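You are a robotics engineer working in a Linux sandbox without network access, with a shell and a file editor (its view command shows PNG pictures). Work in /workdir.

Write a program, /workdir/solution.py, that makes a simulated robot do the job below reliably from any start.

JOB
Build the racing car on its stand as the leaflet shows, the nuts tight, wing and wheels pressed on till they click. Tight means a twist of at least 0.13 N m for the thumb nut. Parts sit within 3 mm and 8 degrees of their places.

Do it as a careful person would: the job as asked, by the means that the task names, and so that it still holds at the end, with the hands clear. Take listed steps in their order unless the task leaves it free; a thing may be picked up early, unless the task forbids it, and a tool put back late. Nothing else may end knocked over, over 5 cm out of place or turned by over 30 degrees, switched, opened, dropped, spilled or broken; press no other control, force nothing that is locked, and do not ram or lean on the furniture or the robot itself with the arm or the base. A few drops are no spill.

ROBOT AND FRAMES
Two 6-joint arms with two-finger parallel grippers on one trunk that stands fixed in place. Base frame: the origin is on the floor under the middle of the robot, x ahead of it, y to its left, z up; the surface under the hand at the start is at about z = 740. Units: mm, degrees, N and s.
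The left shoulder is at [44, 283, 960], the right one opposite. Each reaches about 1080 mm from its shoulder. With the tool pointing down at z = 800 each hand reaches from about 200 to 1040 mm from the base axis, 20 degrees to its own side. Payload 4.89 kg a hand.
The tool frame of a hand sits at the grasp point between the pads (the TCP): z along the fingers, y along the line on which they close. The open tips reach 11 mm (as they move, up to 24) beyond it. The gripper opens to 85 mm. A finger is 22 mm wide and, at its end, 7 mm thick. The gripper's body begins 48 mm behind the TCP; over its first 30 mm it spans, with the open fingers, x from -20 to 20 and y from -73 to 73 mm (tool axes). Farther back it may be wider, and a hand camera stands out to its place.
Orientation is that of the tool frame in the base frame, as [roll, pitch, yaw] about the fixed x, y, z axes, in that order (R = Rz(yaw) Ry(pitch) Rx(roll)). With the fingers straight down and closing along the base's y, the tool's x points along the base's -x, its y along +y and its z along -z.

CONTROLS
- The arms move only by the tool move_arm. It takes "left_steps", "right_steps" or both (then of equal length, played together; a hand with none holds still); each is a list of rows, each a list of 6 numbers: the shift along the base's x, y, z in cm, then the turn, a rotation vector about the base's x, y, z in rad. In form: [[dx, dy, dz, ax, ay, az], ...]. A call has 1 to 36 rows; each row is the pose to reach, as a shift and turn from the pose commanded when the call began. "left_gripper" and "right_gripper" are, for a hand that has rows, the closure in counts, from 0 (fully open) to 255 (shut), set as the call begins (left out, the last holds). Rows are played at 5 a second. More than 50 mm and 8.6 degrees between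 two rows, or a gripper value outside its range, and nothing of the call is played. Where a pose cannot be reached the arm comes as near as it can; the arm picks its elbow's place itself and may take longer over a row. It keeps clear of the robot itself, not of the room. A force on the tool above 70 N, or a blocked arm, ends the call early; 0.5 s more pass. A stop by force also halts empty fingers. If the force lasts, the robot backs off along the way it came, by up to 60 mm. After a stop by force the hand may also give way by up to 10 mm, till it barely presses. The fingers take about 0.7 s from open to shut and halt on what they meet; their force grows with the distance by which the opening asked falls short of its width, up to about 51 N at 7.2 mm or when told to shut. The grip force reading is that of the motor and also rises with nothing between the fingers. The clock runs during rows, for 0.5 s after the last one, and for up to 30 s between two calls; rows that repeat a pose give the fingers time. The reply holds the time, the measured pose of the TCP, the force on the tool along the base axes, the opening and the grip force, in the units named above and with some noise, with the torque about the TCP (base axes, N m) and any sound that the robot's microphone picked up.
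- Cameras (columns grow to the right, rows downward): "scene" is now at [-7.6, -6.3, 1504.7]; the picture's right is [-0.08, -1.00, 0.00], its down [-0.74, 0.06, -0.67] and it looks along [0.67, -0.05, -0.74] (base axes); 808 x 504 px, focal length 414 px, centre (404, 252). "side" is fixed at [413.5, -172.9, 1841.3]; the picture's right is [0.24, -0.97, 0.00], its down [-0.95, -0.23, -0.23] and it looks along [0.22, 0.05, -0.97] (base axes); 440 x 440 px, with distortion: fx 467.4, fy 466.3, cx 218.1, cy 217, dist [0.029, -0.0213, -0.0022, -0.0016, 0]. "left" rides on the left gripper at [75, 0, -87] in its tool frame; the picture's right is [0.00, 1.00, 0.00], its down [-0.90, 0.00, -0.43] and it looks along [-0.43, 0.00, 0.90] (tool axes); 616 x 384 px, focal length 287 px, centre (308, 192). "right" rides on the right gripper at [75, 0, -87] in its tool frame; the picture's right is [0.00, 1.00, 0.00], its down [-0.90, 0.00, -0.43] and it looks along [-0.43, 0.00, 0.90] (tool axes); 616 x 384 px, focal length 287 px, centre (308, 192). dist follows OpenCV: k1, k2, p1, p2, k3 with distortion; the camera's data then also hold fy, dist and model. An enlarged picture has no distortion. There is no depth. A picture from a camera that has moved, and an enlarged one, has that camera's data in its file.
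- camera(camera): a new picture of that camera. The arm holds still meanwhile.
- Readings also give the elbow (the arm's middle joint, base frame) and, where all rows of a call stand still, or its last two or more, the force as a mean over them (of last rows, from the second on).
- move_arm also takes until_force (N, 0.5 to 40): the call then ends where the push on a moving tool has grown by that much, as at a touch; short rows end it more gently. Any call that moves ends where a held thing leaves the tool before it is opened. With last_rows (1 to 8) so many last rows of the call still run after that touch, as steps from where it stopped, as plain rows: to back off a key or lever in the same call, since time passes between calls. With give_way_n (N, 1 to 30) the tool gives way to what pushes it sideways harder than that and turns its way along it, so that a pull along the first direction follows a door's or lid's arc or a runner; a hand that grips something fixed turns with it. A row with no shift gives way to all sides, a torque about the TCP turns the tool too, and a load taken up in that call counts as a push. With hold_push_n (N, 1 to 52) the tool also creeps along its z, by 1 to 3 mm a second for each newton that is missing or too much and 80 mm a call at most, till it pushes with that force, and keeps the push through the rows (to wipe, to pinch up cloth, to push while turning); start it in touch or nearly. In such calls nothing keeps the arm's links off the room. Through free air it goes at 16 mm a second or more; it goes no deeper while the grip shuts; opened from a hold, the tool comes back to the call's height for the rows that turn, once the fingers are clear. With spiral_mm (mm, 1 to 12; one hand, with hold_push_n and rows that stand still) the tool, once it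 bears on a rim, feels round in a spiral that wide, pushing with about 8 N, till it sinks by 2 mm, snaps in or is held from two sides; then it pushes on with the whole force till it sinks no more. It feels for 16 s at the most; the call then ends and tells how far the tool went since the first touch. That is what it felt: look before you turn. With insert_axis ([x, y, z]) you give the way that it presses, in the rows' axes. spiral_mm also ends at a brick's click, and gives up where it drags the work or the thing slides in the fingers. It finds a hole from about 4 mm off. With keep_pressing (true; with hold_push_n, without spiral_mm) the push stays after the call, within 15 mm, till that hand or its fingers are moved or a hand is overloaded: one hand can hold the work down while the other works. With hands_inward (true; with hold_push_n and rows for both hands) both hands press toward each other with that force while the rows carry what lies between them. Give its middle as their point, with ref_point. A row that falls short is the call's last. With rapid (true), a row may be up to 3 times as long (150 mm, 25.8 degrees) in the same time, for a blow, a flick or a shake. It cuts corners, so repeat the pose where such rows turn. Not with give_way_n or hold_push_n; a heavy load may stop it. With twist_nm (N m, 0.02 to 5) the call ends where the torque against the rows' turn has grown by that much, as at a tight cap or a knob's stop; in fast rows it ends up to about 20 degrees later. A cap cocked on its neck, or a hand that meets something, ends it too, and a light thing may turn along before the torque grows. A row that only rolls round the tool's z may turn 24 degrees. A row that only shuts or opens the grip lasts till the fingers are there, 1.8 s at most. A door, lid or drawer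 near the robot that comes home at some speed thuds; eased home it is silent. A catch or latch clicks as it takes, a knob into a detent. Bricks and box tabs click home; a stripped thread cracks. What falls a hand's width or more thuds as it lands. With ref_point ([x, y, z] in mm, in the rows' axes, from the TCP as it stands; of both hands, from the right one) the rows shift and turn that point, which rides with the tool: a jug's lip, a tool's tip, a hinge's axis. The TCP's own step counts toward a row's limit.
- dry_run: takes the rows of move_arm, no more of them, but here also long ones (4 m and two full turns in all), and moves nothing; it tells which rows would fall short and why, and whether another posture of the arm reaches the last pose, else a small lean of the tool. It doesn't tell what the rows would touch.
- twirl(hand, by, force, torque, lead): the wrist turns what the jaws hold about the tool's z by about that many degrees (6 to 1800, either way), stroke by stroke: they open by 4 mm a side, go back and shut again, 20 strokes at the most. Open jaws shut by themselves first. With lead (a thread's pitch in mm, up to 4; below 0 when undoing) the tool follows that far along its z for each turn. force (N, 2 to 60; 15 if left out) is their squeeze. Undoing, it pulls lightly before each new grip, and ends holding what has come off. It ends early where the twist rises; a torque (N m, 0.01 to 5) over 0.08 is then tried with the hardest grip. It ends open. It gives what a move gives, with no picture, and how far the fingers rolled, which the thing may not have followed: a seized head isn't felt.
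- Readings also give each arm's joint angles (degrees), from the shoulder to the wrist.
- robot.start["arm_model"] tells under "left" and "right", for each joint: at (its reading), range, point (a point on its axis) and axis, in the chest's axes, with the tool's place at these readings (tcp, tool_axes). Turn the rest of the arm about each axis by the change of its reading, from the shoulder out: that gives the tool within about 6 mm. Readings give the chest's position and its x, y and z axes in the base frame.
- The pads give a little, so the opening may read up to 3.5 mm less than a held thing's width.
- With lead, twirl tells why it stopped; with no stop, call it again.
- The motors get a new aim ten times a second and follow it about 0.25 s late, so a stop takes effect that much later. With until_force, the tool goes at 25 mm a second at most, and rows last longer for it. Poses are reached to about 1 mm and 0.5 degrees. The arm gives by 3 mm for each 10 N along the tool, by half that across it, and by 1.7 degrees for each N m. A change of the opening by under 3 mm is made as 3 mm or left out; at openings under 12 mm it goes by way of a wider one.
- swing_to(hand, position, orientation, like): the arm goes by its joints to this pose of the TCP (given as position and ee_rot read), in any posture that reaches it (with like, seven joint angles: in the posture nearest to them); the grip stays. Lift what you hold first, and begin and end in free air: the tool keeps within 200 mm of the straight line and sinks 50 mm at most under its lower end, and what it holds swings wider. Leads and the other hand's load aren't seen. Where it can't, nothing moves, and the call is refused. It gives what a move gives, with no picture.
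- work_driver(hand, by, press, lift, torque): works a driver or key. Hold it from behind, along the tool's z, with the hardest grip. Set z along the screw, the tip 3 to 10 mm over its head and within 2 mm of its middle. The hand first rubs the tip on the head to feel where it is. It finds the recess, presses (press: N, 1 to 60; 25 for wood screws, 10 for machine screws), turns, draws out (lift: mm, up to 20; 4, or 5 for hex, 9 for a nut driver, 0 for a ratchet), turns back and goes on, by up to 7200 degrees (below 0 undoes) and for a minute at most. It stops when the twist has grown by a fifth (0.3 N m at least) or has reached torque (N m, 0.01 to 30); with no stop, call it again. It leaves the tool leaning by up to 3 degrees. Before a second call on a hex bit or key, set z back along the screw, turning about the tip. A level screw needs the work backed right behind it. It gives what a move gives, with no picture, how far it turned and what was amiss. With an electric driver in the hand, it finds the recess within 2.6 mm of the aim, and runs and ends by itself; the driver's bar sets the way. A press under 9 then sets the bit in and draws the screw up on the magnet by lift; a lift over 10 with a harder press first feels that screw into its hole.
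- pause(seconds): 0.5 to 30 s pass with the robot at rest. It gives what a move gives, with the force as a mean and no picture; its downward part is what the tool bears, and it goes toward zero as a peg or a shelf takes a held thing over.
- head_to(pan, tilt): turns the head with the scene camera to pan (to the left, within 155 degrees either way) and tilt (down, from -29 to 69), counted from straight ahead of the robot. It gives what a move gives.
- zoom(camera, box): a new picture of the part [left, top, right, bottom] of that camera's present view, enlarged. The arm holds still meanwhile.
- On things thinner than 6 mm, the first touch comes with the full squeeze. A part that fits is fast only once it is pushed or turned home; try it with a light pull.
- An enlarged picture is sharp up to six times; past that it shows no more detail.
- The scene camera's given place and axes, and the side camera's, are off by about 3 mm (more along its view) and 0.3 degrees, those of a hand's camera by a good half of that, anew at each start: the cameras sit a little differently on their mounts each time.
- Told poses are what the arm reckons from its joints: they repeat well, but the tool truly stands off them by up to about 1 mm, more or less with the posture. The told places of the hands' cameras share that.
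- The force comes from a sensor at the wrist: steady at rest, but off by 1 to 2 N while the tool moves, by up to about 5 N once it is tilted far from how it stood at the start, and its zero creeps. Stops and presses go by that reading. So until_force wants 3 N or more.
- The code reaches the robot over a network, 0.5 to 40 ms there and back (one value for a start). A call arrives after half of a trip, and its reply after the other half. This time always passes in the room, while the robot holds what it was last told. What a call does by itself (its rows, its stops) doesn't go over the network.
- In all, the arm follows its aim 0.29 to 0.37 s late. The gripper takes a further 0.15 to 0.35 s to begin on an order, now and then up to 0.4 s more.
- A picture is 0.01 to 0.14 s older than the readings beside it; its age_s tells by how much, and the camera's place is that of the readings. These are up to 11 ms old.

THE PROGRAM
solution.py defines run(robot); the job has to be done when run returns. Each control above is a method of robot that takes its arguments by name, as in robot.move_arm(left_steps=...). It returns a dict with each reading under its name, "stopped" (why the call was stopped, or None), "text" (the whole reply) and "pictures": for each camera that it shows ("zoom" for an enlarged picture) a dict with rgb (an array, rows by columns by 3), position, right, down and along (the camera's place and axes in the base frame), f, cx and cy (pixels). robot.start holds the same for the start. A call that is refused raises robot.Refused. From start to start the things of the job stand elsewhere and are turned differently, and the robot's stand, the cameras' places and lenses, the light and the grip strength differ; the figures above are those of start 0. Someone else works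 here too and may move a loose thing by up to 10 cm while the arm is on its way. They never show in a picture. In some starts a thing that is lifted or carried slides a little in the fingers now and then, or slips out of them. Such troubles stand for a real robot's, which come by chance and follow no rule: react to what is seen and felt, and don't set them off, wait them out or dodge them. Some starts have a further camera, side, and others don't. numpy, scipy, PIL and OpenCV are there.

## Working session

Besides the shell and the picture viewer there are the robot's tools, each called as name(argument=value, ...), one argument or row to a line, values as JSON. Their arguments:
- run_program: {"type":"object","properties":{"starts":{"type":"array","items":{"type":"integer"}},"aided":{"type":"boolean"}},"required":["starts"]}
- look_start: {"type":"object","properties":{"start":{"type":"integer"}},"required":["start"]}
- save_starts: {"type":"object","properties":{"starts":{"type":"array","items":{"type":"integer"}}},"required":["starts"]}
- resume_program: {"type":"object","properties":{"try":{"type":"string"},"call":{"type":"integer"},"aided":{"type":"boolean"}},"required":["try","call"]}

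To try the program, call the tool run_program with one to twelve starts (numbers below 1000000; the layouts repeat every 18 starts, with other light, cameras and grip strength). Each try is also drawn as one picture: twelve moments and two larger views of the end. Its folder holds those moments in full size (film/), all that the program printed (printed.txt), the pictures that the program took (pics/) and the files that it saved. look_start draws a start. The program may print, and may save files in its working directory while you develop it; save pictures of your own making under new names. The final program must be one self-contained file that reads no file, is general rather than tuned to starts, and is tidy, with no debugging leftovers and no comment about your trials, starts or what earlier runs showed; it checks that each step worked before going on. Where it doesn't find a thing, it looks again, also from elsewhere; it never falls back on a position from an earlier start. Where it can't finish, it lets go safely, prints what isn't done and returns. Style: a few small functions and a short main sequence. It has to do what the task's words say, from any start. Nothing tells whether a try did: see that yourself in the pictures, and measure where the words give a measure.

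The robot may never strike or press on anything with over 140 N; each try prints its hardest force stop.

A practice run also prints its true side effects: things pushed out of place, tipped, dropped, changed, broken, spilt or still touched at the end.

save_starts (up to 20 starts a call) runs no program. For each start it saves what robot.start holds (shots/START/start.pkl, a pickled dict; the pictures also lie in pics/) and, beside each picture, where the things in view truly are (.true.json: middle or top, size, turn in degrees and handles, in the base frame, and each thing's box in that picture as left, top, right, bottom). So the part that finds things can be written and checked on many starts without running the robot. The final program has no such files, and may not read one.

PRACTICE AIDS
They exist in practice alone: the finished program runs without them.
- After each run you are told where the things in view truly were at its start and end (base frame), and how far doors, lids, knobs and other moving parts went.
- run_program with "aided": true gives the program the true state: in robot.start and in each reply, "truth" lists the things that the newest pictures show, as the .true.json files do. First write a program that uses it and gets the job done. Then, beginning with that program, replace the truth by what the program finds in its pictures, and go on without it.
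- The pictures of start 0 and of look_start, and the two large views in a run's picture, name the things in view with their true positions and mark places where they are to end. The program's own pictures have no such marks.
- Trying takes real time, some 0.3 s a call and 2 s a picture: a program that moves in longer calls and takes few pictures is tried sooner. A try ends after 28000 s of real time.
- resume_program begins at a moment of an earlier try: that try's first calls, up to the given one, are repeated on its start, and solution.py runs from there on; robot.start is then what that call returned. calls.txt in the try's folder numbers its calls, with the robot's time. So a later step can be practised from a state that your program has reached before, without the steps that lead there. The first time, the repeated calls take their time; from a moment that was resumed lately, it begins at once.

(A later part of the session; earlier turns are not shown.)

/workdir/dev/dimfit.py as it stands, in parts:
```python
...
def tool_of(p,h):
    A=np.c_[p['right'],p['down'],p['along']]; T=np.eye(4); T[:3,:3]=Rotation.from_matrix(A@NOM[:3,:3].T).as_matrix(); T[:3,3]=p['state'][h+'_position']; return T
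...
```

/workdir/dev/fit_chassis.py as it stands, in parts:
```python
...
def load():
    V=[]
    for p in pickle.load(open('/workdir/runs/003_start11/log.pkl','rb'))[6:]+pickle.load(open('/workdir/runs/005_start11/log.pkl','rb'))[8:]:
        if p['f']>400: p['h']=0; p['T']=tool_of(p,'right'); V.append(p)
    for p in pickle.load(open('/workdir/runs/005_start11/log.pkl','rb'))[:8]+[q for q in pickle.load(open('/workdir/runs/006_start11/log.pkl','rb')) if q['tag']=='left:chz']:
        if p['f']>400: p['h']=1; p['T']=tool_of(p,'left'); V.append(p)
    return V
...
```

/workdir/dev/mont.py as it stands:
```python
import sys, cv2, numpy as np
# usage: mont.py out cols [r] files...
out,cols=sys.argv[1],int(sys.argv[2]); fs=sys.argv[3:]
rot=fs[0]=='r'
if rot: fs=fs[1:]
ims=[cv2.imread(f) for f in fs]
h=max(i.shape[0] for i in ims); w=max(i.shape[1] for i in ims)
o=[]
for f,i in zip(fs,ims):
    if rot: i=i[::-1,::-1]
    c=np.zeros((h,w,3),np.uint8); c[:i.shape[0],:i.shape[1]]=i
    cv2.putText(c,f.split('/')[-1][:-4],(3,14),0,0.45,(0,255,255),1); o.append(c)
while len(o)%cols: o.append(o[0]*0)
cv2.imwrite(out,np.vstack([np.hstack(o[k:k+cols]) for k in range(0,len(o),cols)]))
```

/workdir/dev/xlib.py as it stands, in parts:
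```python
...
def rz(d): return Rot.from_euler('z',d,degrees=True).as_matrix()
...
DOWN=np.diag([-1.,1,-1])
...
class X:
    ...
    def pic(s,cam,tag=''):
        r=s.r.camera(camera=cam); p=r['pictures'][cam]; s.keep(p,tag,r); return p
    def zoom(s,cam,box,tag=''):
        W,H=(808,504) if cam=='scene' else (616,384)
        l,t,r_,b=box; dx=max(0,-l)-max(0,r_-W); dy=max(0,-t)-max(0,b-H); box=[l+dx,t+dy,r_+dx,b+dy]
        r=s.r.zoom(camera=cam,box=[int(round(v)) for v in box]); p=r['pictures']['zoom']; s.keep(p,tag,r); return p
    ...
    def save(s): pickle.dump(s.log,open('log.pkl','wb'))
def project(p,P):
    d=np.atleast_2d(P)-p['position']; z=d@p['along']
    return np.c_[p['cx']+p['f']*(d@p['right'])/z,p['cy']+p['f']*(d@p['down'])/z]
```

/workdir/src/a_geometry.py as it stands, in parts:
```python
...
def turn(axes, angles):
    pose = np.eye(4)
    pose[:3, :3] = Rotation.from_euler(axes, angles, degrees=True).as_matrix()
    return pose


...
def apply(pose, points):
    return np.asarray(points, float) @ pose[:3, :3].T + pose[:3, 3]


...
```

View /tmp/a.png

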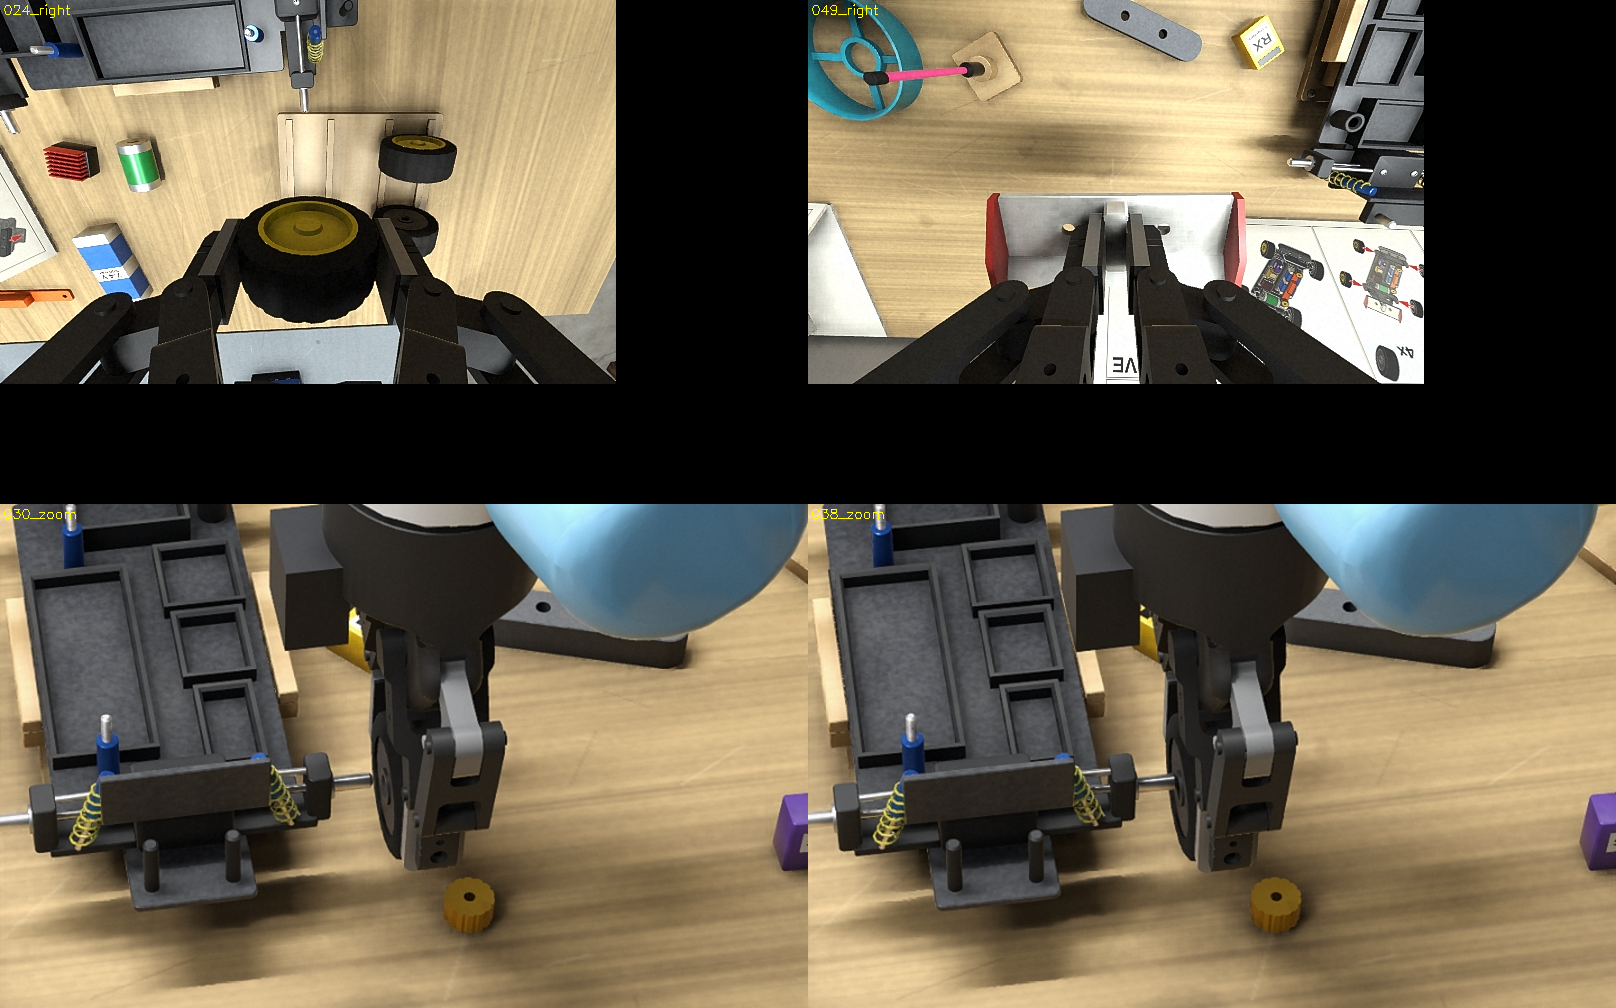

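```bash
cd /workdir && cat > dev/e1.py <<'EOF'
def tip(w): return 11+np.sqrt(57.5**2-(w/2-5.5)**2)-44
def cnt(w): return int(round(255*(1-w/85.2)))
class Y(X):
    """tracks the commanded pose"""
    def __init__(s,robot):
        X.__init__(s,robot); s.cmd={h:X.pose(s,h) for h in('left','right')}
    def pose(s,h): return s.cmd[h]
    def go(s,h,p,R=None,step=40,grip=None,hold=1,**kw):
        if R is None: R=s.cmd[h][1]
        rows=s.rows(h,p,R,step); rows=rows+[rows[-1]]*hold
        a={h+'_steps':rows}
        if grip is not None: a[h+'_gripper']=int(grip)
        s.last=s.r.move_arm(**a,**kw)
        s.cmd[h]=X.pose(s,h) if s.last['stopped'] else (np.array(p,float),R)
        return s.last
def run(robot):
    x=Y(robot); O=np.array([717,-90,740.]); h='right'
    def rep(tag):
        l=x.last; extra=[t[:150] for t in l['text'].split('\n') if not t.startswith(('left','right','chest','head','t:'))]
        print(tag,l['t'],(x.cmd[h][0]-O).round(1),(np.array(l['right_position'])-O).round(1),l['right_ee_rot'],'F',l['right_contact_force'],'T',l['right_wrist_torque'],'w',l['right_opening'],extra)
    def shot(P,half=60):
        p=robot.start['pictures']['scene']; u,v=project(p,P)[0]; x.zoom('scene',[u-half,v-half*.62,u+half,v+half*.62],'scene')
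        print('   ',[(t['name'],t['centre'],t['yaw'],t['tilt']) for t in x.log[-1]['truth'] if t['name'] in('car chassis',) or np.linalg.norm(np.array(t['centre'])-P)<45])
    x.go('left',[520,380,1080])
    P=O+[-118,-43.5,160]; R=rz(90)@DOWN
    x.go(h,P,R,grip=255); rep('arrive')
    for k in range(3): x.go(h,P,hold=0); rep('zero')
    x.last=robot.pause(seconds=1); rep('pause')
    for k in range(1,5): x.go(h,P+[.25*k,0,0],hold=0); rep('small x')
    for k in range(3,-1,-1): x.go(h,P+[.25*k,0,0],hold=0); rep('small x')
    for k in range(1,5): x.go(h,P+[0,0,-5*k],hold=0); rep('down')
    for k in range(1,4): x.go(h,P+[0,0,-20],R@rz(.2*k),hold=0); rep('yaw')
    x.go(h,P+[0,0,-40],R)
    x.go(h,O+[-118,-43.5,55+tip(0)],until_force=3,hold=0,step=2); rep('shock'); print(' tip z',x.last['right_position'][2]-740-tip(0)); shot(O+[-110,-40,70],40)
    x.go(h,P)
    # nut
    G=np.array([593.92,-195.49,740]); dz=4+tip(19)
    x.go(h,G+[0,0,160],DOWN,grip=cnt(30)); x.go(h,G+[0,0,dz+20],hold=2); x.go(h,G+[0,0,dz],hold=2); rep('at nut'); x.go(h,G+[0,0,dz],grip=255,hold=5); rep('grip'); x.go(h,G+[0,0,150]); x.pic(h,'nut')
    A=O+[-73,24,76+dz]; x.go(h,A+[0,0,40],DOWN); x.go(h,A+[0,0,5],DOWN,hold=2); rep('before'); x.pic(h,'nut'); x.zoom(h,[228,200,388,300],'nut')
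    x.go(h,A+[0,0,-12],until_force=3,hold=0,step=1); rep('touch'); shot(A-[0,0,25],40)
    for k in range(3):
        x.last=robot.twirl(hand=h,by=1080,force=15,torque=0.18,lead=0.7); x.cmd[h]=X.pose(x,h); rep('twirl'); print(x.last['right_joint angles']); shot(A-[0,0,25],40)
    x.go(h,A+[0,0,80],DOWN); shot(A-[0,0,25],40)
    # wheel
    W=np.array([621.1,20.43,776]); R=rz(90-4.08)@DOWN
    x.go(h,W+[0,0,130],R,grip=cnt(68)); x.go(h,W+[0,0,5],hold=2,step=25); x.pic(h,'wheel'); x.go(h,W+[0,0,5],grip=255,hold=6); rep('grip'); shot(W); x.pic(h,'wheel'); x.go(h,W+[0,0,130]); shot(W+[0,0,125])
    x.pic(h,'wheel')
    A=O+[-100,-70.5-12,56+5]; R=rz(90)@DOWN
    x.go(h,A+[0,-10,100],R); x.go(h,A+[0,-4,0],R,hold=2); rep('before'); shot(A); x.pic(h,'wheel')
    x.last=robot.move_arm(right_steps=[[0]*6]*3,hold_push_n=25,spiral_mm=3,insert_axis=[0,1,0]); x.cmd[h]=X.pose(x,h); rep('spiral'); print(x.last['text']); print(x.last.keys())
    shot(A); x.pic(h,'wheel'); x.go(h,x.pose(h)[0],grip=cnt(68),hold=5); x.go(h,A+[0,14,130]); shot(A)
    x.save()
EOF
cat dev/xlib.py dev/e1.py > solution.py
```

```text
(no output)
```

run_program(
  starts=[11],
  aided=true,
)

```text
start 11: the program ran to its end; ended at 268 s after 64 calls; force stops 0; side effects: none; picture: runs/008_start11/film.png
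truly, at the start (base frame, mm): car battery middle [835.0, 137.0, 751.0], turned 6.0 degrees; finned controller middle [830.0, 18.0, 751.0], turned 75.0 degrees; small receiver middle [742.0, -185.0, 749.0], turned -49.0 degrees; steering servo middle [604.0, -342.0, 757.0], turned -2.0 degrees; car motor middle [771.0, 25.0, 753.0], turned 87.0 degrees; battery strap middle [977.0, 178.0, 747.0], turned -92.0 degrees; front bumper middle [734.0, -273.0, 748.0], turned -110.0 degrees; aerial tube middle [768.0, -394.0, 808.0], turned -62.0 degrees; racing wheel middle [542.0, 94.0, 776.0], turned -4.0 degrees; racing wheel middle [537.0, 27.0, 776.0], turned 176.0 degrees; racing wheel middle [626.0, 88.0, 776.0], turned -4.0 degrees; racing wheel middle [621.0, 20.0, 776.0], turned 176.0 degrees; thumb nut middle [594.0, -195.0, 746.0], turned 29.0 degrees; rear wing middle [833.0, -289.0, 750.0], turned -87.0 degrees; wheel board middle [580.0, 57.0, 746.0], turned -94.0 degrees; car chassis middle [714.0, -90.0, 811.0], turned -90.0 degrees
truly, at the end (base frame, mm): car battery middle [835.0, 137.0, 751.0], turned 6.0 degrees; finned controller middle [830.0, 18.0, 751.0], turned 75.0 degrees; small receiver middle [742.0, -185.0, 749.0], turned -49.0 degrees; steering servo middle [604.0, -342.0, 757.0], turned -2.0 degrees; car motor middle [771.0, 25.0, 753.0], turned 87.0 degrees; battery strap middle [977.0, 178.0, 747.0], turned -92.0 degrees; front bumper middle [734.0, -273.0, 748.0], turned -110.0 degrees; aerial tube middle [768.0, -394.0, 808.0], turned -62.0 degrees; racing wheel middle [542.0, 94.0, 776.0], turned -4.0 degrees; racing wheel middle [537.0, 27.0, 776.0], turned 176.0 degrees; racing wheel middle [626.0, 88.0, 776.0], turned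 -4.0 degrees; racing wheel middle [599.0, -140.0, 799.0], turned 164.0 degrees; thumb nut middle [652.0, -56.0, 816.0], turned -106.0 degrees; rear wing middle [833.0, -289.0, 750.0], turned -87.0 degrees; car chassis middle [712.0, -100.0, 812.0], turned -107.0 degrees; wheel board middle [580.0, 57.0, 746.0], turned -94.0 degrees
truly, parts that move: brown mailer right inner wall turns from 90 (shut) to 0 (open) degrees: -0 at the start, -0 to -0 on the way, -0 at the end
0.0, 901.0], 172.0, 90), ('car chassis', [712.0, -90.0, 811.0], -90.0, 0)]
before 245.8 [-100.   -86.5   61. ] [-100.   -86.8   61.2] [-180.0, 0.0, -90.3] F [0.3, -0.5, 0.2] T [0.08, 0.03, 0.01] w 55.5 []
    [('racing wheel', [617.0, -176.0, 796.0], 178.0, 90), ('car chassis', [712.0, -90.0, 811.0], -90.0, 0)]
spiral 264.4 [-117.2  -48.    68.7] [-117.2  -48.    68.7] [-178.8, -2.7, -101.1] F [-1.2, -3.4, -0.8] T [0.1, -0.09, -0.16] w 56.5 ['the right tool went since the first touch: [-16.7, 20.7, 7.8]', 'stopped in row 3 (right hand): it sank and bears again, or is held from two sides; the commanded pose is now the measured one']
t: 264.4
left_position: [519.7, 380.1, 1080.2]
left_ee_rot: [-180.0, 0.0, -179.9]
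left_contact_force: [0.4, 0.0, -0.6]
left_mean force: [0.32, 0.2, -0.47]
left_wrist_torque: [-0.01, 0.05, 0.0]
left_opening: 85.2
left_grip_force: 0.1
left_joint angles: [-11.9, -6.2, 0.0, 105.0, 98.9, 90.0, -11.8]
left_elbow: [17.1, 404.0, 1382.9]
right_position: [599.8, -138.0, 808.7]
right_ee_rot: [-178.8, -2.7, -101.1]
right_contact_force: [-1.2, -3.4, -0.8]
right_mean force: [-1.37, -11.33, 1.0]
right_wrist_torque: [0.1, -0.09, -0.16]
right_opening: 56.5
right_grip_force: 45.4
right_joint angles: [16.0, 30.8, 0.0, 103.7, 134.3, 92.9, -62.9]
right_elbow: [267.0, -353.1, 1324.9]
right joints allow a turn about the tool's z of: [230.0, -110.0]
the right tool went since the first touch: [-16.7, 20.7, 7.8]
chest position: [-0.0, -0.2, 960.0]
chest axes: [[1.0, 0.0001, 0.0], [-0.0001, 1.0, 0.0001], [0.0, -0.0001, 1.0]]
head pan, tilt: [-8.6, 46.9]
stopped in row 3 (right hand): it sank and bears again, or is held from two sides; the commanded pose is now the measured one
dict_keys(['stopped', 'text', 't', 'left_position', 'left_ee_rot', 'left_contact_force', 'left_mean force', 'left_wrist_torque', 'left_opening', 'left_grip_force', 'left_joint angles', 'left_elbow', 'right_position', 'right_ee_rot', 'right_contact_force', 'right_mean force', 'right_wrist_torque', 'right_opening', 'right_grip_force', 'right_joint angles', 'right_elbow', "right joints allow a turn about the tool's z of", 'the right tool went since the first touch', 'chest position', 'chest axes', 'head pan, tilt', 'stopped in row 3 (right hand)', 'truth', 'pictures'])
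    [('racing wheel', [600.0, -139.0, 804.0], -106.0, 86), ('car chassis', [712.0, -99.0, 813.0], -107.0, 4)]
    [('racing wheel', [599.0, -140.0, 799.0], 164.0, 89), ('car chassis', [712.0, -100.0, 812.0], -107.0, 2)]
```

```bash
cd /workdir && cut -c1-420 runs/008_start11/printed.txt | head -60; ls runs/008_start11/pics | grep png | tr '\n' ' '
```

```text
arrive 5.8 [-118.   -43.5  160. ] [-118.2  -43.3  159.8] [180.0, 0.1, -89.9] F [-0.3, 0.4, 0.6] T [-0.06, -0.06, 0.0] w 0.0 []
zero 6.7 [-118.   -43.5  160. ] [-118.1  -43.5  160. ] [-179.9, 0.1, -89.9] F [-0.3, 0.4, 0.4] T [-0.06, -0.04, -0.01] w 0.0 []
zero 7.6 [-118.   -43.5  160. ] [-118.1  -43.5  160. ] [-179.9, 0.1, -89.9] F [-0.4, 0.4, 0.6] T [-0.07, -0.06, 0.0] w 0.0 []
zero 8.5 [-118.   -43.5  160. ] [-118.1  -43.5  160. ] [-179.9, 0.1, -89.9] F [-0.7, 0.3, 0.5] T [-0.05, -0.1, 0.0] w 0.0 []
pause 10.0 [-118.   -43.5  160. ] [-118.1  -43.5  160. ] [-179.9, 0.1, -89.9] F [-0.5, 0.1, 0.5] T [-0.02, -0.08, -0.01] w 0.0 []
small x 10.9 [-117.8  -43.5  160. ] [-118.1  -43.5  159.9] [-179.9, 0.1, -89.9] F [-0.6, 0.4, 0.6] T [-0.06, -0.09, -0.01] w 0.0 []
small x 11.8 [-117.5  -43.5  160. ] [-118.1  -43.5  160. ] [-179.9, 0.1, -89.9] F [-0.6, 0.1, 0.7] T [-0.03, -0.09, 0.0] w 0.0 []
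small x 12.7 [-117.2  -43.5  160. ] [-117.   -43.5  160. ] [-179.9, 0.1, -90.0] F [-0.4, 0.1, 0.9] T [-0.03, -0.07, 0.0] w 0.0 []
small x 13.5 [-117.   -43.5  160. ] [-117.1  -43.5  160. ] [-179.9, 0.1, -90.0] F [-0.2, -0.2, 1.1] T [0.02, -0.05, 0.0] w 0.0 []
small x 14.4 [-117.2  -43.5  160. ] [-117.   -43.6  160. ] [-179.9, 0.1, -90.0] F [-0.2, 0.3, 0.9] T [-0.05, -0.04, 0.0] w 0.0 []
small x 15.3 [-117.5  -43.5  160. ] [-117.   -43.6  160. ] [-179.9, 0.1, -90.0] F [-0.2, 0.1, 0.7] T [-0.03, -0.04, 0.0] w 0.0 []
small x 16.2 [-117.8  -43.5  160. ] [-117.9  -43.5  160.1] [-179.9, 0.1, -89.9] F [0.2, 0.4, 0.4] T [-0.06, 0.02, 0.01] w 0.0 []
small x 17.1 [-118.   -43.5  160. ] [-117.8  -43.5  160.1] [-179.9, 0.1, -90.0] F [0.3, 0.4, 0.3] T [-0.06, 0.03, 0.0] w 0.0 []
down 17.9 [-118.   -43.5  155. ] [-117.7  -43.7  154.5] [-179.9, 0.1, -90.0] F [0.1, 0.2, 0.1] T [-0.03, 0.01, 0.01] w 0.0 []
down 18.8 [-118.   -43.5  150. ] [-118.1  -43.7  149.6] [180.0, 0.1, -90.0] F [-0.1, 0.3, -0.3] T [-0.05, -0.03, 0.01] w 0.0 []
down 19.7 [-118.   -43.5  145. ] [-117.7  -43.4  144.8] [-179.9, 0.1, -90.0] F [-0.9, -0.3, -0.1] T [0.04, -0.13, 0.01] w 0.0 []
down 20.6 [-118.   -43.5  140. ] [-117.8  -43.5  139.9] [-179.9, 0.1, -90.0] F [-0.4, 0.1, 0.7] T [-0.01, -0.06, 0.01] w 0.0 []
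yaw 21.5 [-118.   -43.5  140. ] [-117.9  -43.6  139.9] [-179.9, 0.1, -90.0] F [-0.2, 0.2, 0.8] T [-0.04, -0.02, 0.01] w 0.0 []
yaw 22.4 [-118.   -43.5  140. ] [-117.9  -43.6  139.9] [-179.9, 0.1, -90.5] F [0.2, 0.0, 0.5] T [-0.01, 0.02, 0.01] w 0.0 []
yaw 23.2 [-118.   -43.5  140. ] [-117.9  -43.6  139.9] [-179.9, 0.1, -90.4] F [0.1, 0.1, 0.5] T [-0.01, 0.01, 0.0] w 0.0 []
shock 29.2 [-118.   -43.5   79.2] [-117.9  -43.7   79.3] [-179.9, 0.1, -90.0] F [-0.6, -0.3, 1.0] T [0.01, 0.03, -0.01] w 0.0 []
 tip z 55.06364791498322
    [('car chassis', [715.0, -90.0, 811.0], -90.0, 0)]
at nut 37.0 [-123.1 -105.5   28.4] [-123.4 -105.5   27.8] [180.0, 0.0, -179.9] F [0.0, -0.1, 0.4] T [0.01, -0.01, 0.02] w 30.0 []
grip 39.5 [-123.1 -105.5   28.4] [-123.4 -105.5   27.9] [180.0, 0.0, -179.9] F [0.0, -0.4, 0.5] T [0.04, 0.01, 0.0] w 18.5 []
before 44.2 [-73.   24.  109.4] [-73.3  24.  109.1] [180.0, 0.0, -179.9] F [-0.2, 0.4, 0.9] T [-0.05, -0.03, 0.0] w 18.5 []
touch 46.4 [-72.9  24.2 104.4] [-72.9  24.2 104.4] [180.0, 0.0, -179.9] F [0.3, -0.1, 1.3] T [0.02, -0.07, 0.0] w 18.5 ["stopped in row 8 (right hand): the force on the tool changed by as much as was asked; the commanded pose now lies on the row's line, as far along as t"]
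    [('thumb nut', [644.0, -66.0, 823.0], 29.0, 0), ('car chassis', [715.0, -90.0, 811.0], -90.0, 0)]
twirl 111.0 [-73.7  24.5 104.3] [-73.7  24.5 104.3] [179.8, -0.1, 50.3] F [-0.2, -0.5, -0.2] T [0.07, -0.03, 0.0] w 28.0 ['fingers rolled: 1030.0', 'strokes: 7']
[20.0, 35.2, 0.0, 89.1, 124.5, 90.1, 149.7]
    [('thumb nut', [644.0, -65.0, 818.0], 93.0, 0), ('car chassis', [713.0, -90.0, 811.0], -91.0, 0)]
twirl 179.3 [-75.8  24.7 103.5] [-75.8  24.7 103.5] [179.2, 0.1, 50.5] F [0.3, -0.2, 0.5] T [0.03, 0.03, 0.01] w 28.0 ['fingers rolled: 900.0', 'strokes: 6']
[20.3, 35.1, 0.0, 89.5, 124.9, 90.8, 149.9]
    [('thumb nut', [642.0, -65.0, 816.0], -82.0, 0), ('car chassis', [711.0, -90.0, 811.0], -91.0, 0)]
twirl 230.3 [-75.1  25.2 103.3] [-75.1  25.2 103.3] [-178.1, 0.0, -147.7] F [0.3, -0.3, 0.3] T [0.06, 0.04, 0.01] w 27.2 ['fingers rolled: 366.0', 'strokes: 5', 'stopped: the twist at the wrist rose to the torque asked for']
[20.7, 35.3, 0.0, 89.3, 125.0, 91.8, -11.6]
    [('thumb nut', [643.0, -65.0, 815.0], -89.0, 0), ('car chassis', [712.0, -90.0, 811.0], -90.0, 0)]
    [('thumb nut', [643.0, -65.0, 815.0], -89.0, 0), ('car chassis', [712.0, -90.0, 811.0], -90.0, 0)]
grip 240.2 [-95.9 110.4  41. ] [-95.9 110.1  41.1] [179.7, 0.0, -94.1] F [0.0, 0.0, 0.6] T [0.01, -0.01, 0.01] w 55.5 []
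    [('racing wheel', [621.0, 20.0, 776.0], 176.0, 90), ('car chassis', [712.0, -90.0, 811.0], -90.0, 0)]
    [('racing wheel', [621.0, 20.0, 901.0], 172.0, 90), ('car chassis', [712.0, -90.0, 811.0], -90.0, 0)]
before 245.8 [-100.   -86.5   61. ] [-100.   -86.8   61.2] [-180.0, 0.0, -90.3] F [0.3, -0.5, 0.2] T [0.08, 0.03, 0.01] w 55.5 []
    [('racing wheel', [617.0, -176.0, 796.0], 178.0, 90), ('car chassis', [712.0, -90.0, 811.0], -90.0, 0)]
spiral 264.4 [-117.2  -48.    68.7] [-117.2  -48.    68.7] [-178.8, -2.7, -101.1] F [-1.2, -3.4, -0.8] T [0.1, -0.09, -0.16] w 56.5 ['the right tool went since the first touch: [-16.7, 20.7, 7.8]', 'stopped in row 3 (right hand): it sank and bears again, or is held from two sides; the commanded pose is now the measured one']
t: 264.4
left_position: [519.7, 380.1, 1080.2]
left_ee_rot: [-180.0, 0.0, -179.9]
left_contact_force: [0.4, 0.0, -0.6]
left_mean force: [0.32, 0.2, -0.47]
left_wrist_torque: [-0.01, 0.05, 0.0]
left_opening: 85.2
left_grip_force: 0.1
left_joint angles: [-11.9, -6.2, 0.0, 105.0, 98.9, 90.0, -11.8]
left_elbow: [17.1, 404.0, 1382.9]
right_position: [599.8, -138.0, 808.7]
right_ee_rot: [-178.8, -2.7, -101.1]
right_contact_force: [-1.2, -3.4, -0.8]
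right_mean force: [-1.37, -11.33, 1.0]
right_wrist_torque: [0.1, -0.09, -0.16]
right_opening: 56.5
000_left.png 000_right.png 000_scene.png 000_side.png 029_zoom.png 038_right.png 041_right.png 042_zoom.png 045_zoom.png 048_zoom.png 051_zoom.png 054_zoom.png 056_zoom.png 059_right.png 061_zoom.png 062_right.png 064_zoom.png 065_right.png 069_zoom.png 070_right.png 073_zoom.png 074_right.png 077_zoom.png 
```

```bash
cd /workdir && P=runs/008_start11/pics; python3 dev/mont.py /tmp/a.png 3 $P/059_right.png $P/062_right.png $P/065_right.png $P/070_right.png $P/074_right.png $P/042_zoom.png; python3 dev/mont.py /tmp/b.png 2 $P/029_zoom.png $P/056_zoom.png $P/069_zoom.png $P/077_zoom.png
```

```text
(no output)
```

View /tmp/a.png

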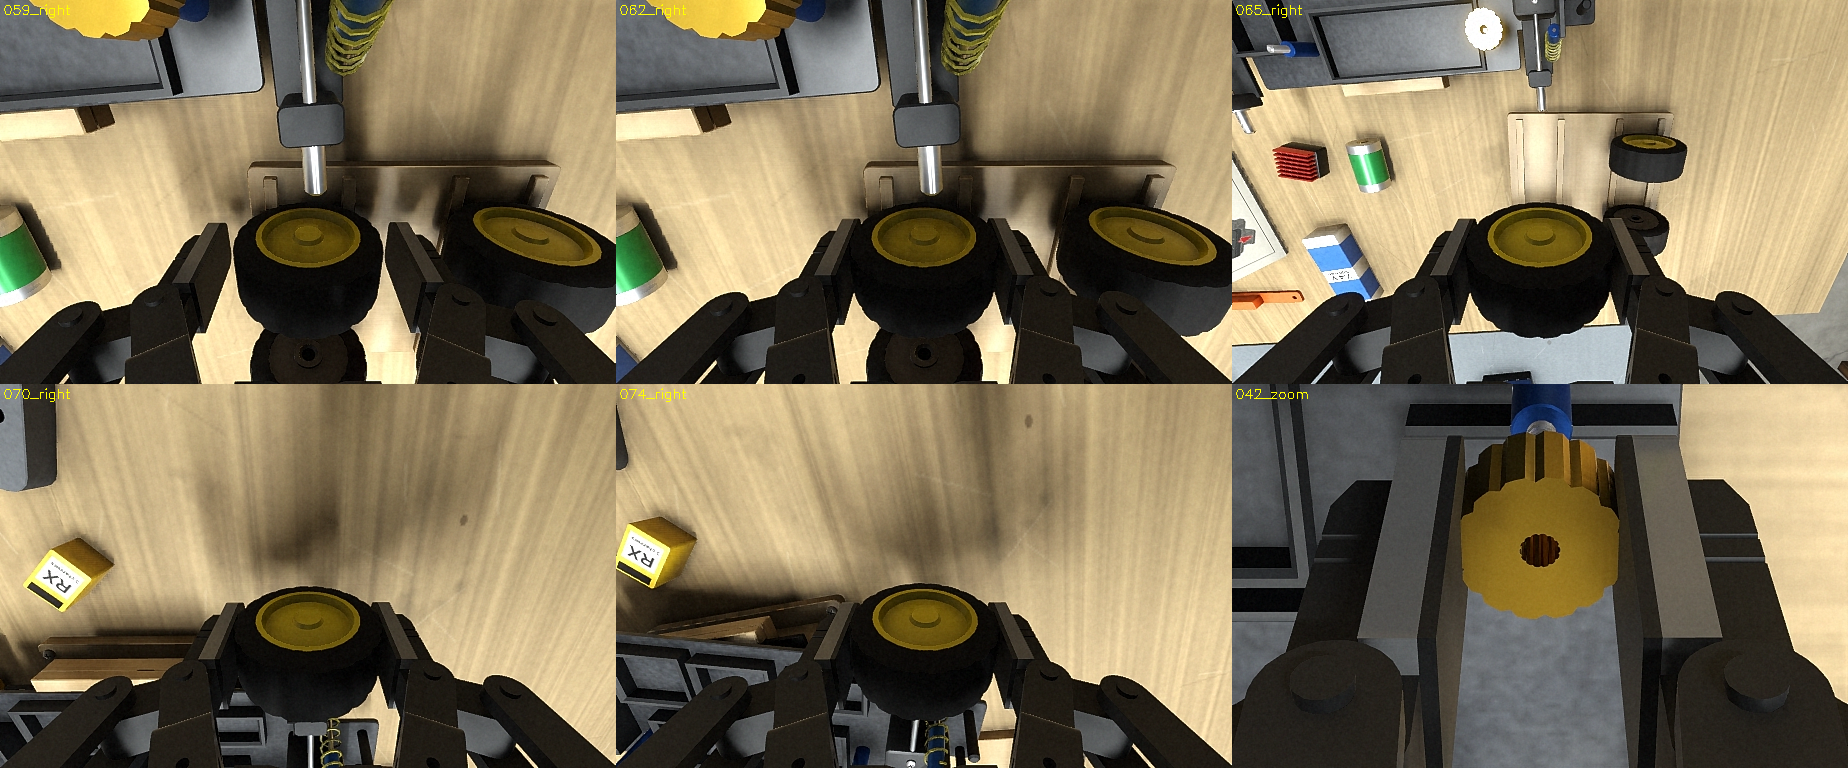

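View /tmp/b.png

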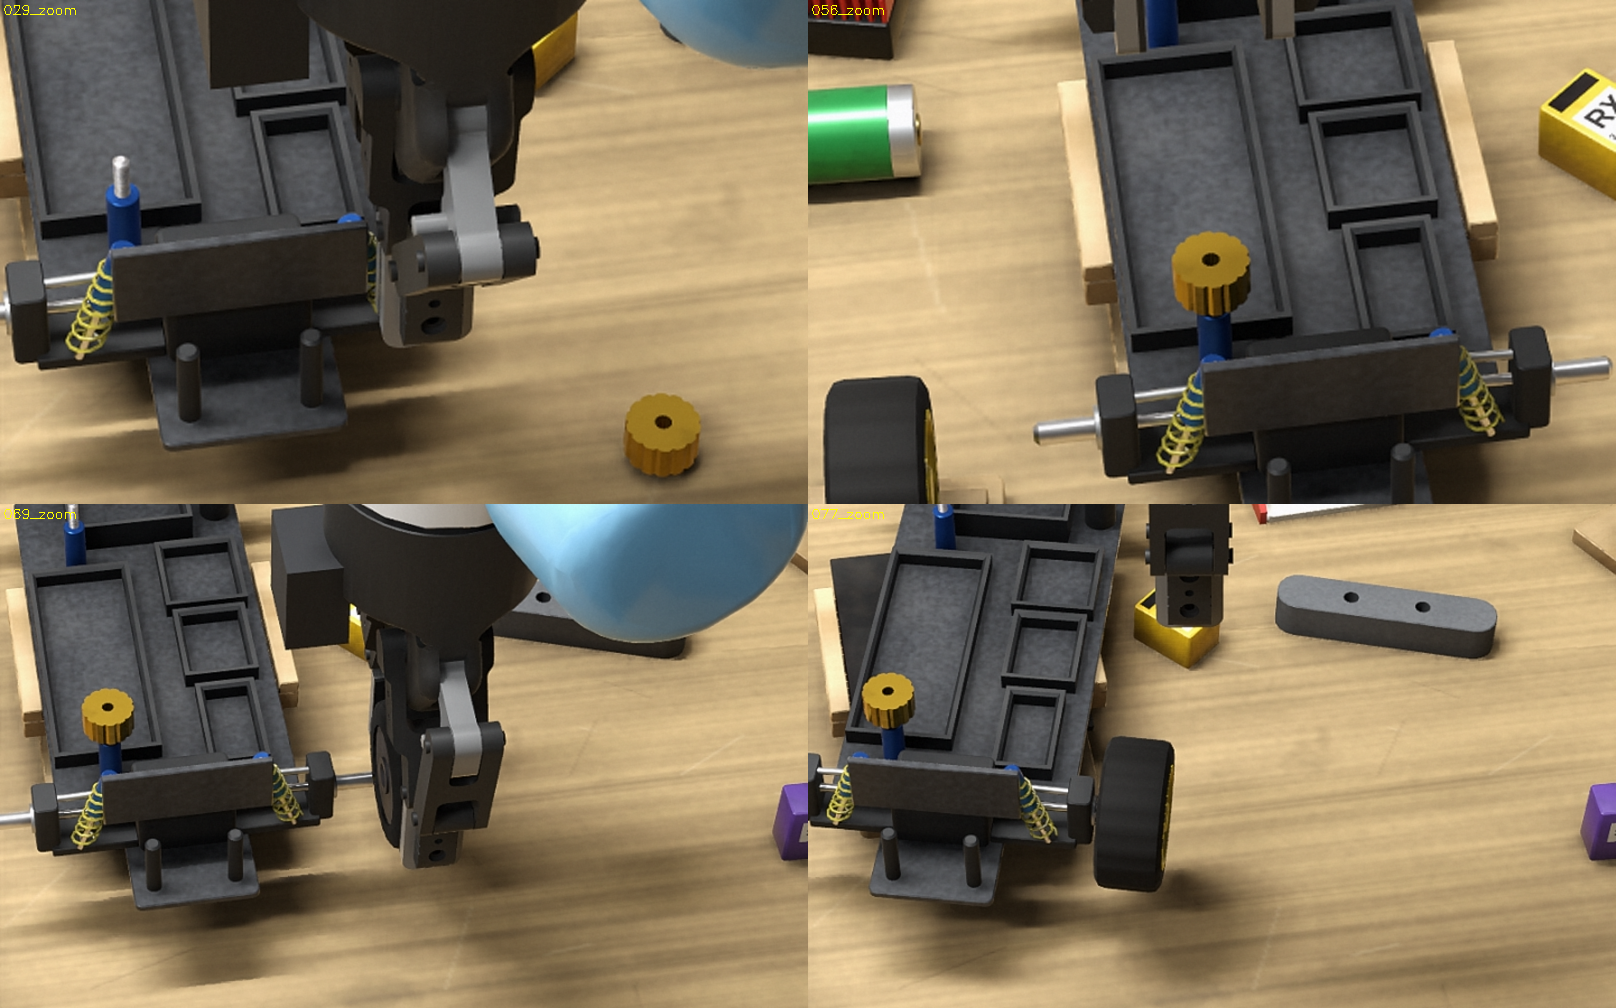

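```bash
cd /workdir
python3 - <<'EOF'
import pickle,numpy as np,sys
sys.path.insert(0,'dev'); from dimfit import *
for r in('003','005','006','008'):
    L=pickle.load(open(f'runs/{r}_start11/log.pkl','rb'))
    for h in('left','right'):
        o=[];e=[]
        for p in L:
            T=tool_of(p,h)
            if np.linalg.norm(apply(T,[75,0,-87])-p['position'])<6:
                o.append(p['position']-apply(T,[75,0,-87])); e.append(np.degrees(Rotation.from_matrix(T[:3,:3]@turn('xyz',p['state'][h+'_ee_rot'])[:3,:3].T).as_rotvec()))
        if o: print(r,h,len(o),np.mean(o,0).round(2),np.std(o,0).round(2),np.mean(e,0).round(2),np.std(e,0).round(2))
print({k:v for k,v in L[1].items() if k not in('rgb','state','truth')})
for s in range(18):
    S=pickle.load(open(f'shots/{s}/start.pkl','rb')); import json
    T=json.load(open(f'shots/{s}/pics/000_scene.true.json'))['things']
    o=[]
    for h in('left','right'):
        p=dict(S['pictures'][h],state=S); o.append((p['position']-apply(tool_of(p,h),[75,0,-87])).round(1))
    print(s,S['chest position'],S['head pan, tilt'],min(t['foot_top_z'][0] for t in T),S['left_position'],S['right_position'],*o,round(S['pictures']['left']['f'],1),round(S['pictures']['right']['f'],1))
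EOF
```

```text
003 right 30 [ 0.66 -0.21  0.26] [0.14 0.13 0.17] [0.02 0.05 0.05] [0.02 0.02 0.02]
005 left 8 [ 0.3  -0.33 -0.02] [0.24 0.1  0.14] [0.02 0.07 0.04] [0.   0.01 0.06]
005 right 41 [ 0.56 -0.15  0.25] [0.17 0.19 0.16] [0.01 0.04 0.05] [0.03 0.03 0.03]
006 left 21 [-0.01 -0.58  0.14] [0.12 0.16 0.15] [0.02 0.04 0.05] [0.02 0.04 0.03]
006 right 30 [ 0.67 -0.16  0.24] [0.18 0.19 0.2 ] [0.   0.06 0.04] [0.03 0.03 0.03]
008 right 8 [ 0.56 -0.28  0.39] [0.15 0.27 0.1 ] [-0.02  0.05  0.05] [0.03 0.03 0.04]
{'position': array([ 519.3, -196.1,  977.6]), 'right': array([-3.3e-03,  1.0e+00, -2.0e-04]), 'down': array([0.9032, 0.0031, 0.4292]), 'along': array([ 0.4292,  0.0013, -0.9032]), 'f': 286.6, 'cx': 308.0, 'cy': 192.0, 'age_s': 0.041, 'tag': 'nut'}
0 [0.0, -0.0, 960.0] [-4.6, 48.1] 740.0 [614.8, 220.2, 1076.1] [682.2, -404.9, 1022.5] [0.5 0.6 0.1] [-0.5  0.8  0.3] 286.6 286.6
1 [0.0, 0.0, 960.1] [-5.3, 52.5] 740.0 [598.7, 257.0, 1066.0] [508.9, -235.3, 1062.4] [-1.4 -0.3  0.2] [-0.3 -1.   0.3] 286.6 286.6
2 [-0.1, 0.1, 960.1] [-2.5, 50.9] 740.0 [655.0, 349.0, 1079.0] [597.4, -322.0, 1082.5] [-0.7 -0.7  0.3] [-0.1 -0.5  0.5] 286.6 286.6
3 [0.0, 0.0, 960.1] [-5.5, 52.9] 740.0 [520.8, 207.6, 1060.9] [566.3, -238.7, 1086.9] [0.3 1.  0.4] [-0.7  0.8  0.3] 286.6 286.6
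4 [-0.0, 0.1, 960.0] [-1.0, 49.2] 740.0 [653.2, 365.6, 1047.9] [612.9, -250.3, 1061.5] [ 0.2 -1.1  0.5] [ 0.6 -0.1  0.4] 286.6 286.6
5 [0.1, -0.0, 960.0] [4.8, 51.6] 740.0 [619.5, 274.0, 1121.1] [686.1, -261.1, 1030.7] [-0.4  0.6  0.2] [-1.1  0.1  0.4] 286.6 286.6
6 [0.1, 0.1, 960.2] [-3.4, 47.4] 740.0 [639.1, 334.3, 1111.3] [585.4, -248.6, 1102.3] [0.6 0.2 0.2] [-0.   0.7  0.4] 286.6 286.6
7 [-0.0, 0.3, 960.1] [-8.0, 52.4] 740.0 [536.2, 162.4, 1042.0] [628.4, -349.6, 1111.6] [0.7 0.2 0.1] [0.  0.8 0.2] 286.6 286.6
8 [-0.2, 0.1, 960.0] [1.7, 53.3] 740.0 [525.8, 412.9, 1058.8] [601.0, -95.4, 1049.0] [-1.   0.   0.2] [-0.7 -0.8  0.6] 286.6 286.6
9 [0.2, 0.0, 960.0] [3.4, 47.9] 740.0 [551.3, 305.6, 1071.3] [523.3, -202.5, 1100.3] [ 0.2 -0.5 -0.2] [0.8 0.4 0.4] 286.6 286.6
10 [-0.1, 0.1, 960.0] [-5.6, 49.4] 740.0 [593.3, 296.8, 1041.5] [526.5, -192.0, 1125.1] [-0.5 -0.6  0.3] [ 0.2 -1.1  0.7] 286.6 286.6
11 [-0.0, -0.1, 960.0] [-8.6, 46.9] 740.0 [552.5, 94.0, 1047.6] [502.8, -325.3, 1101.2] [ 0.  -0.6  0.3] [ 0.6 -0.3  0.1] 286.6 286.6
12 [-0.0, 0.1, 960.0] [9.3, 49.3] 740.0 [528.9, 335.6, 1107.3] [524.6, -196.5, 1083.5] [-0.4  0.6  0.1] [-0.6 -0.1  0.6] 286.6 286.6
13 [-0.1, 0.1, 960.0] [4.6, 51.9] 740.0 [568.6, 220.9, 1049.7] [597.7, -284.2, 1067.4] [-0.6  0.6  0.3] [-0.7 -0.3  0.6] 286.6 286.6
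14 [-0.0, -0.0, 960.0] [-0.3, 50.5] 740.0 [570.3, 241.9, 1072.8] [550.3, -255.4, 1067.5] [ 0.4 -0.7  0.3] [0.6 0.3 0. ] 286.6 286.6
15 [0.1, 0.1, 960.1] [-8.2, 53.5] 740.0 [540.6, 149.7, 1055.7] [588.4, -344.7, 1107.4] [ 0.1 -0.3  0.1] [0.6 0.5 0.3] 286.6 286.6
16 [0.0, 0.1, 959.9] [11.5, 53.8] 740.0 [616.4, 281.7, 1056.9] [605.1, -156.1, 1080.0] [ 0.7 -0.1  0.5] [0.2 0.5 0.2] 286.6 286.6
17 [0.1, 0.3, 959.9] [-6.8, 51.6] 740.0 [519.8, 209.5, 1088.9] [552.8, -326.1, 1047.5] [-0.   0.3  0.2] [-0.3  0.3  0.2] 286.6 286.6
```

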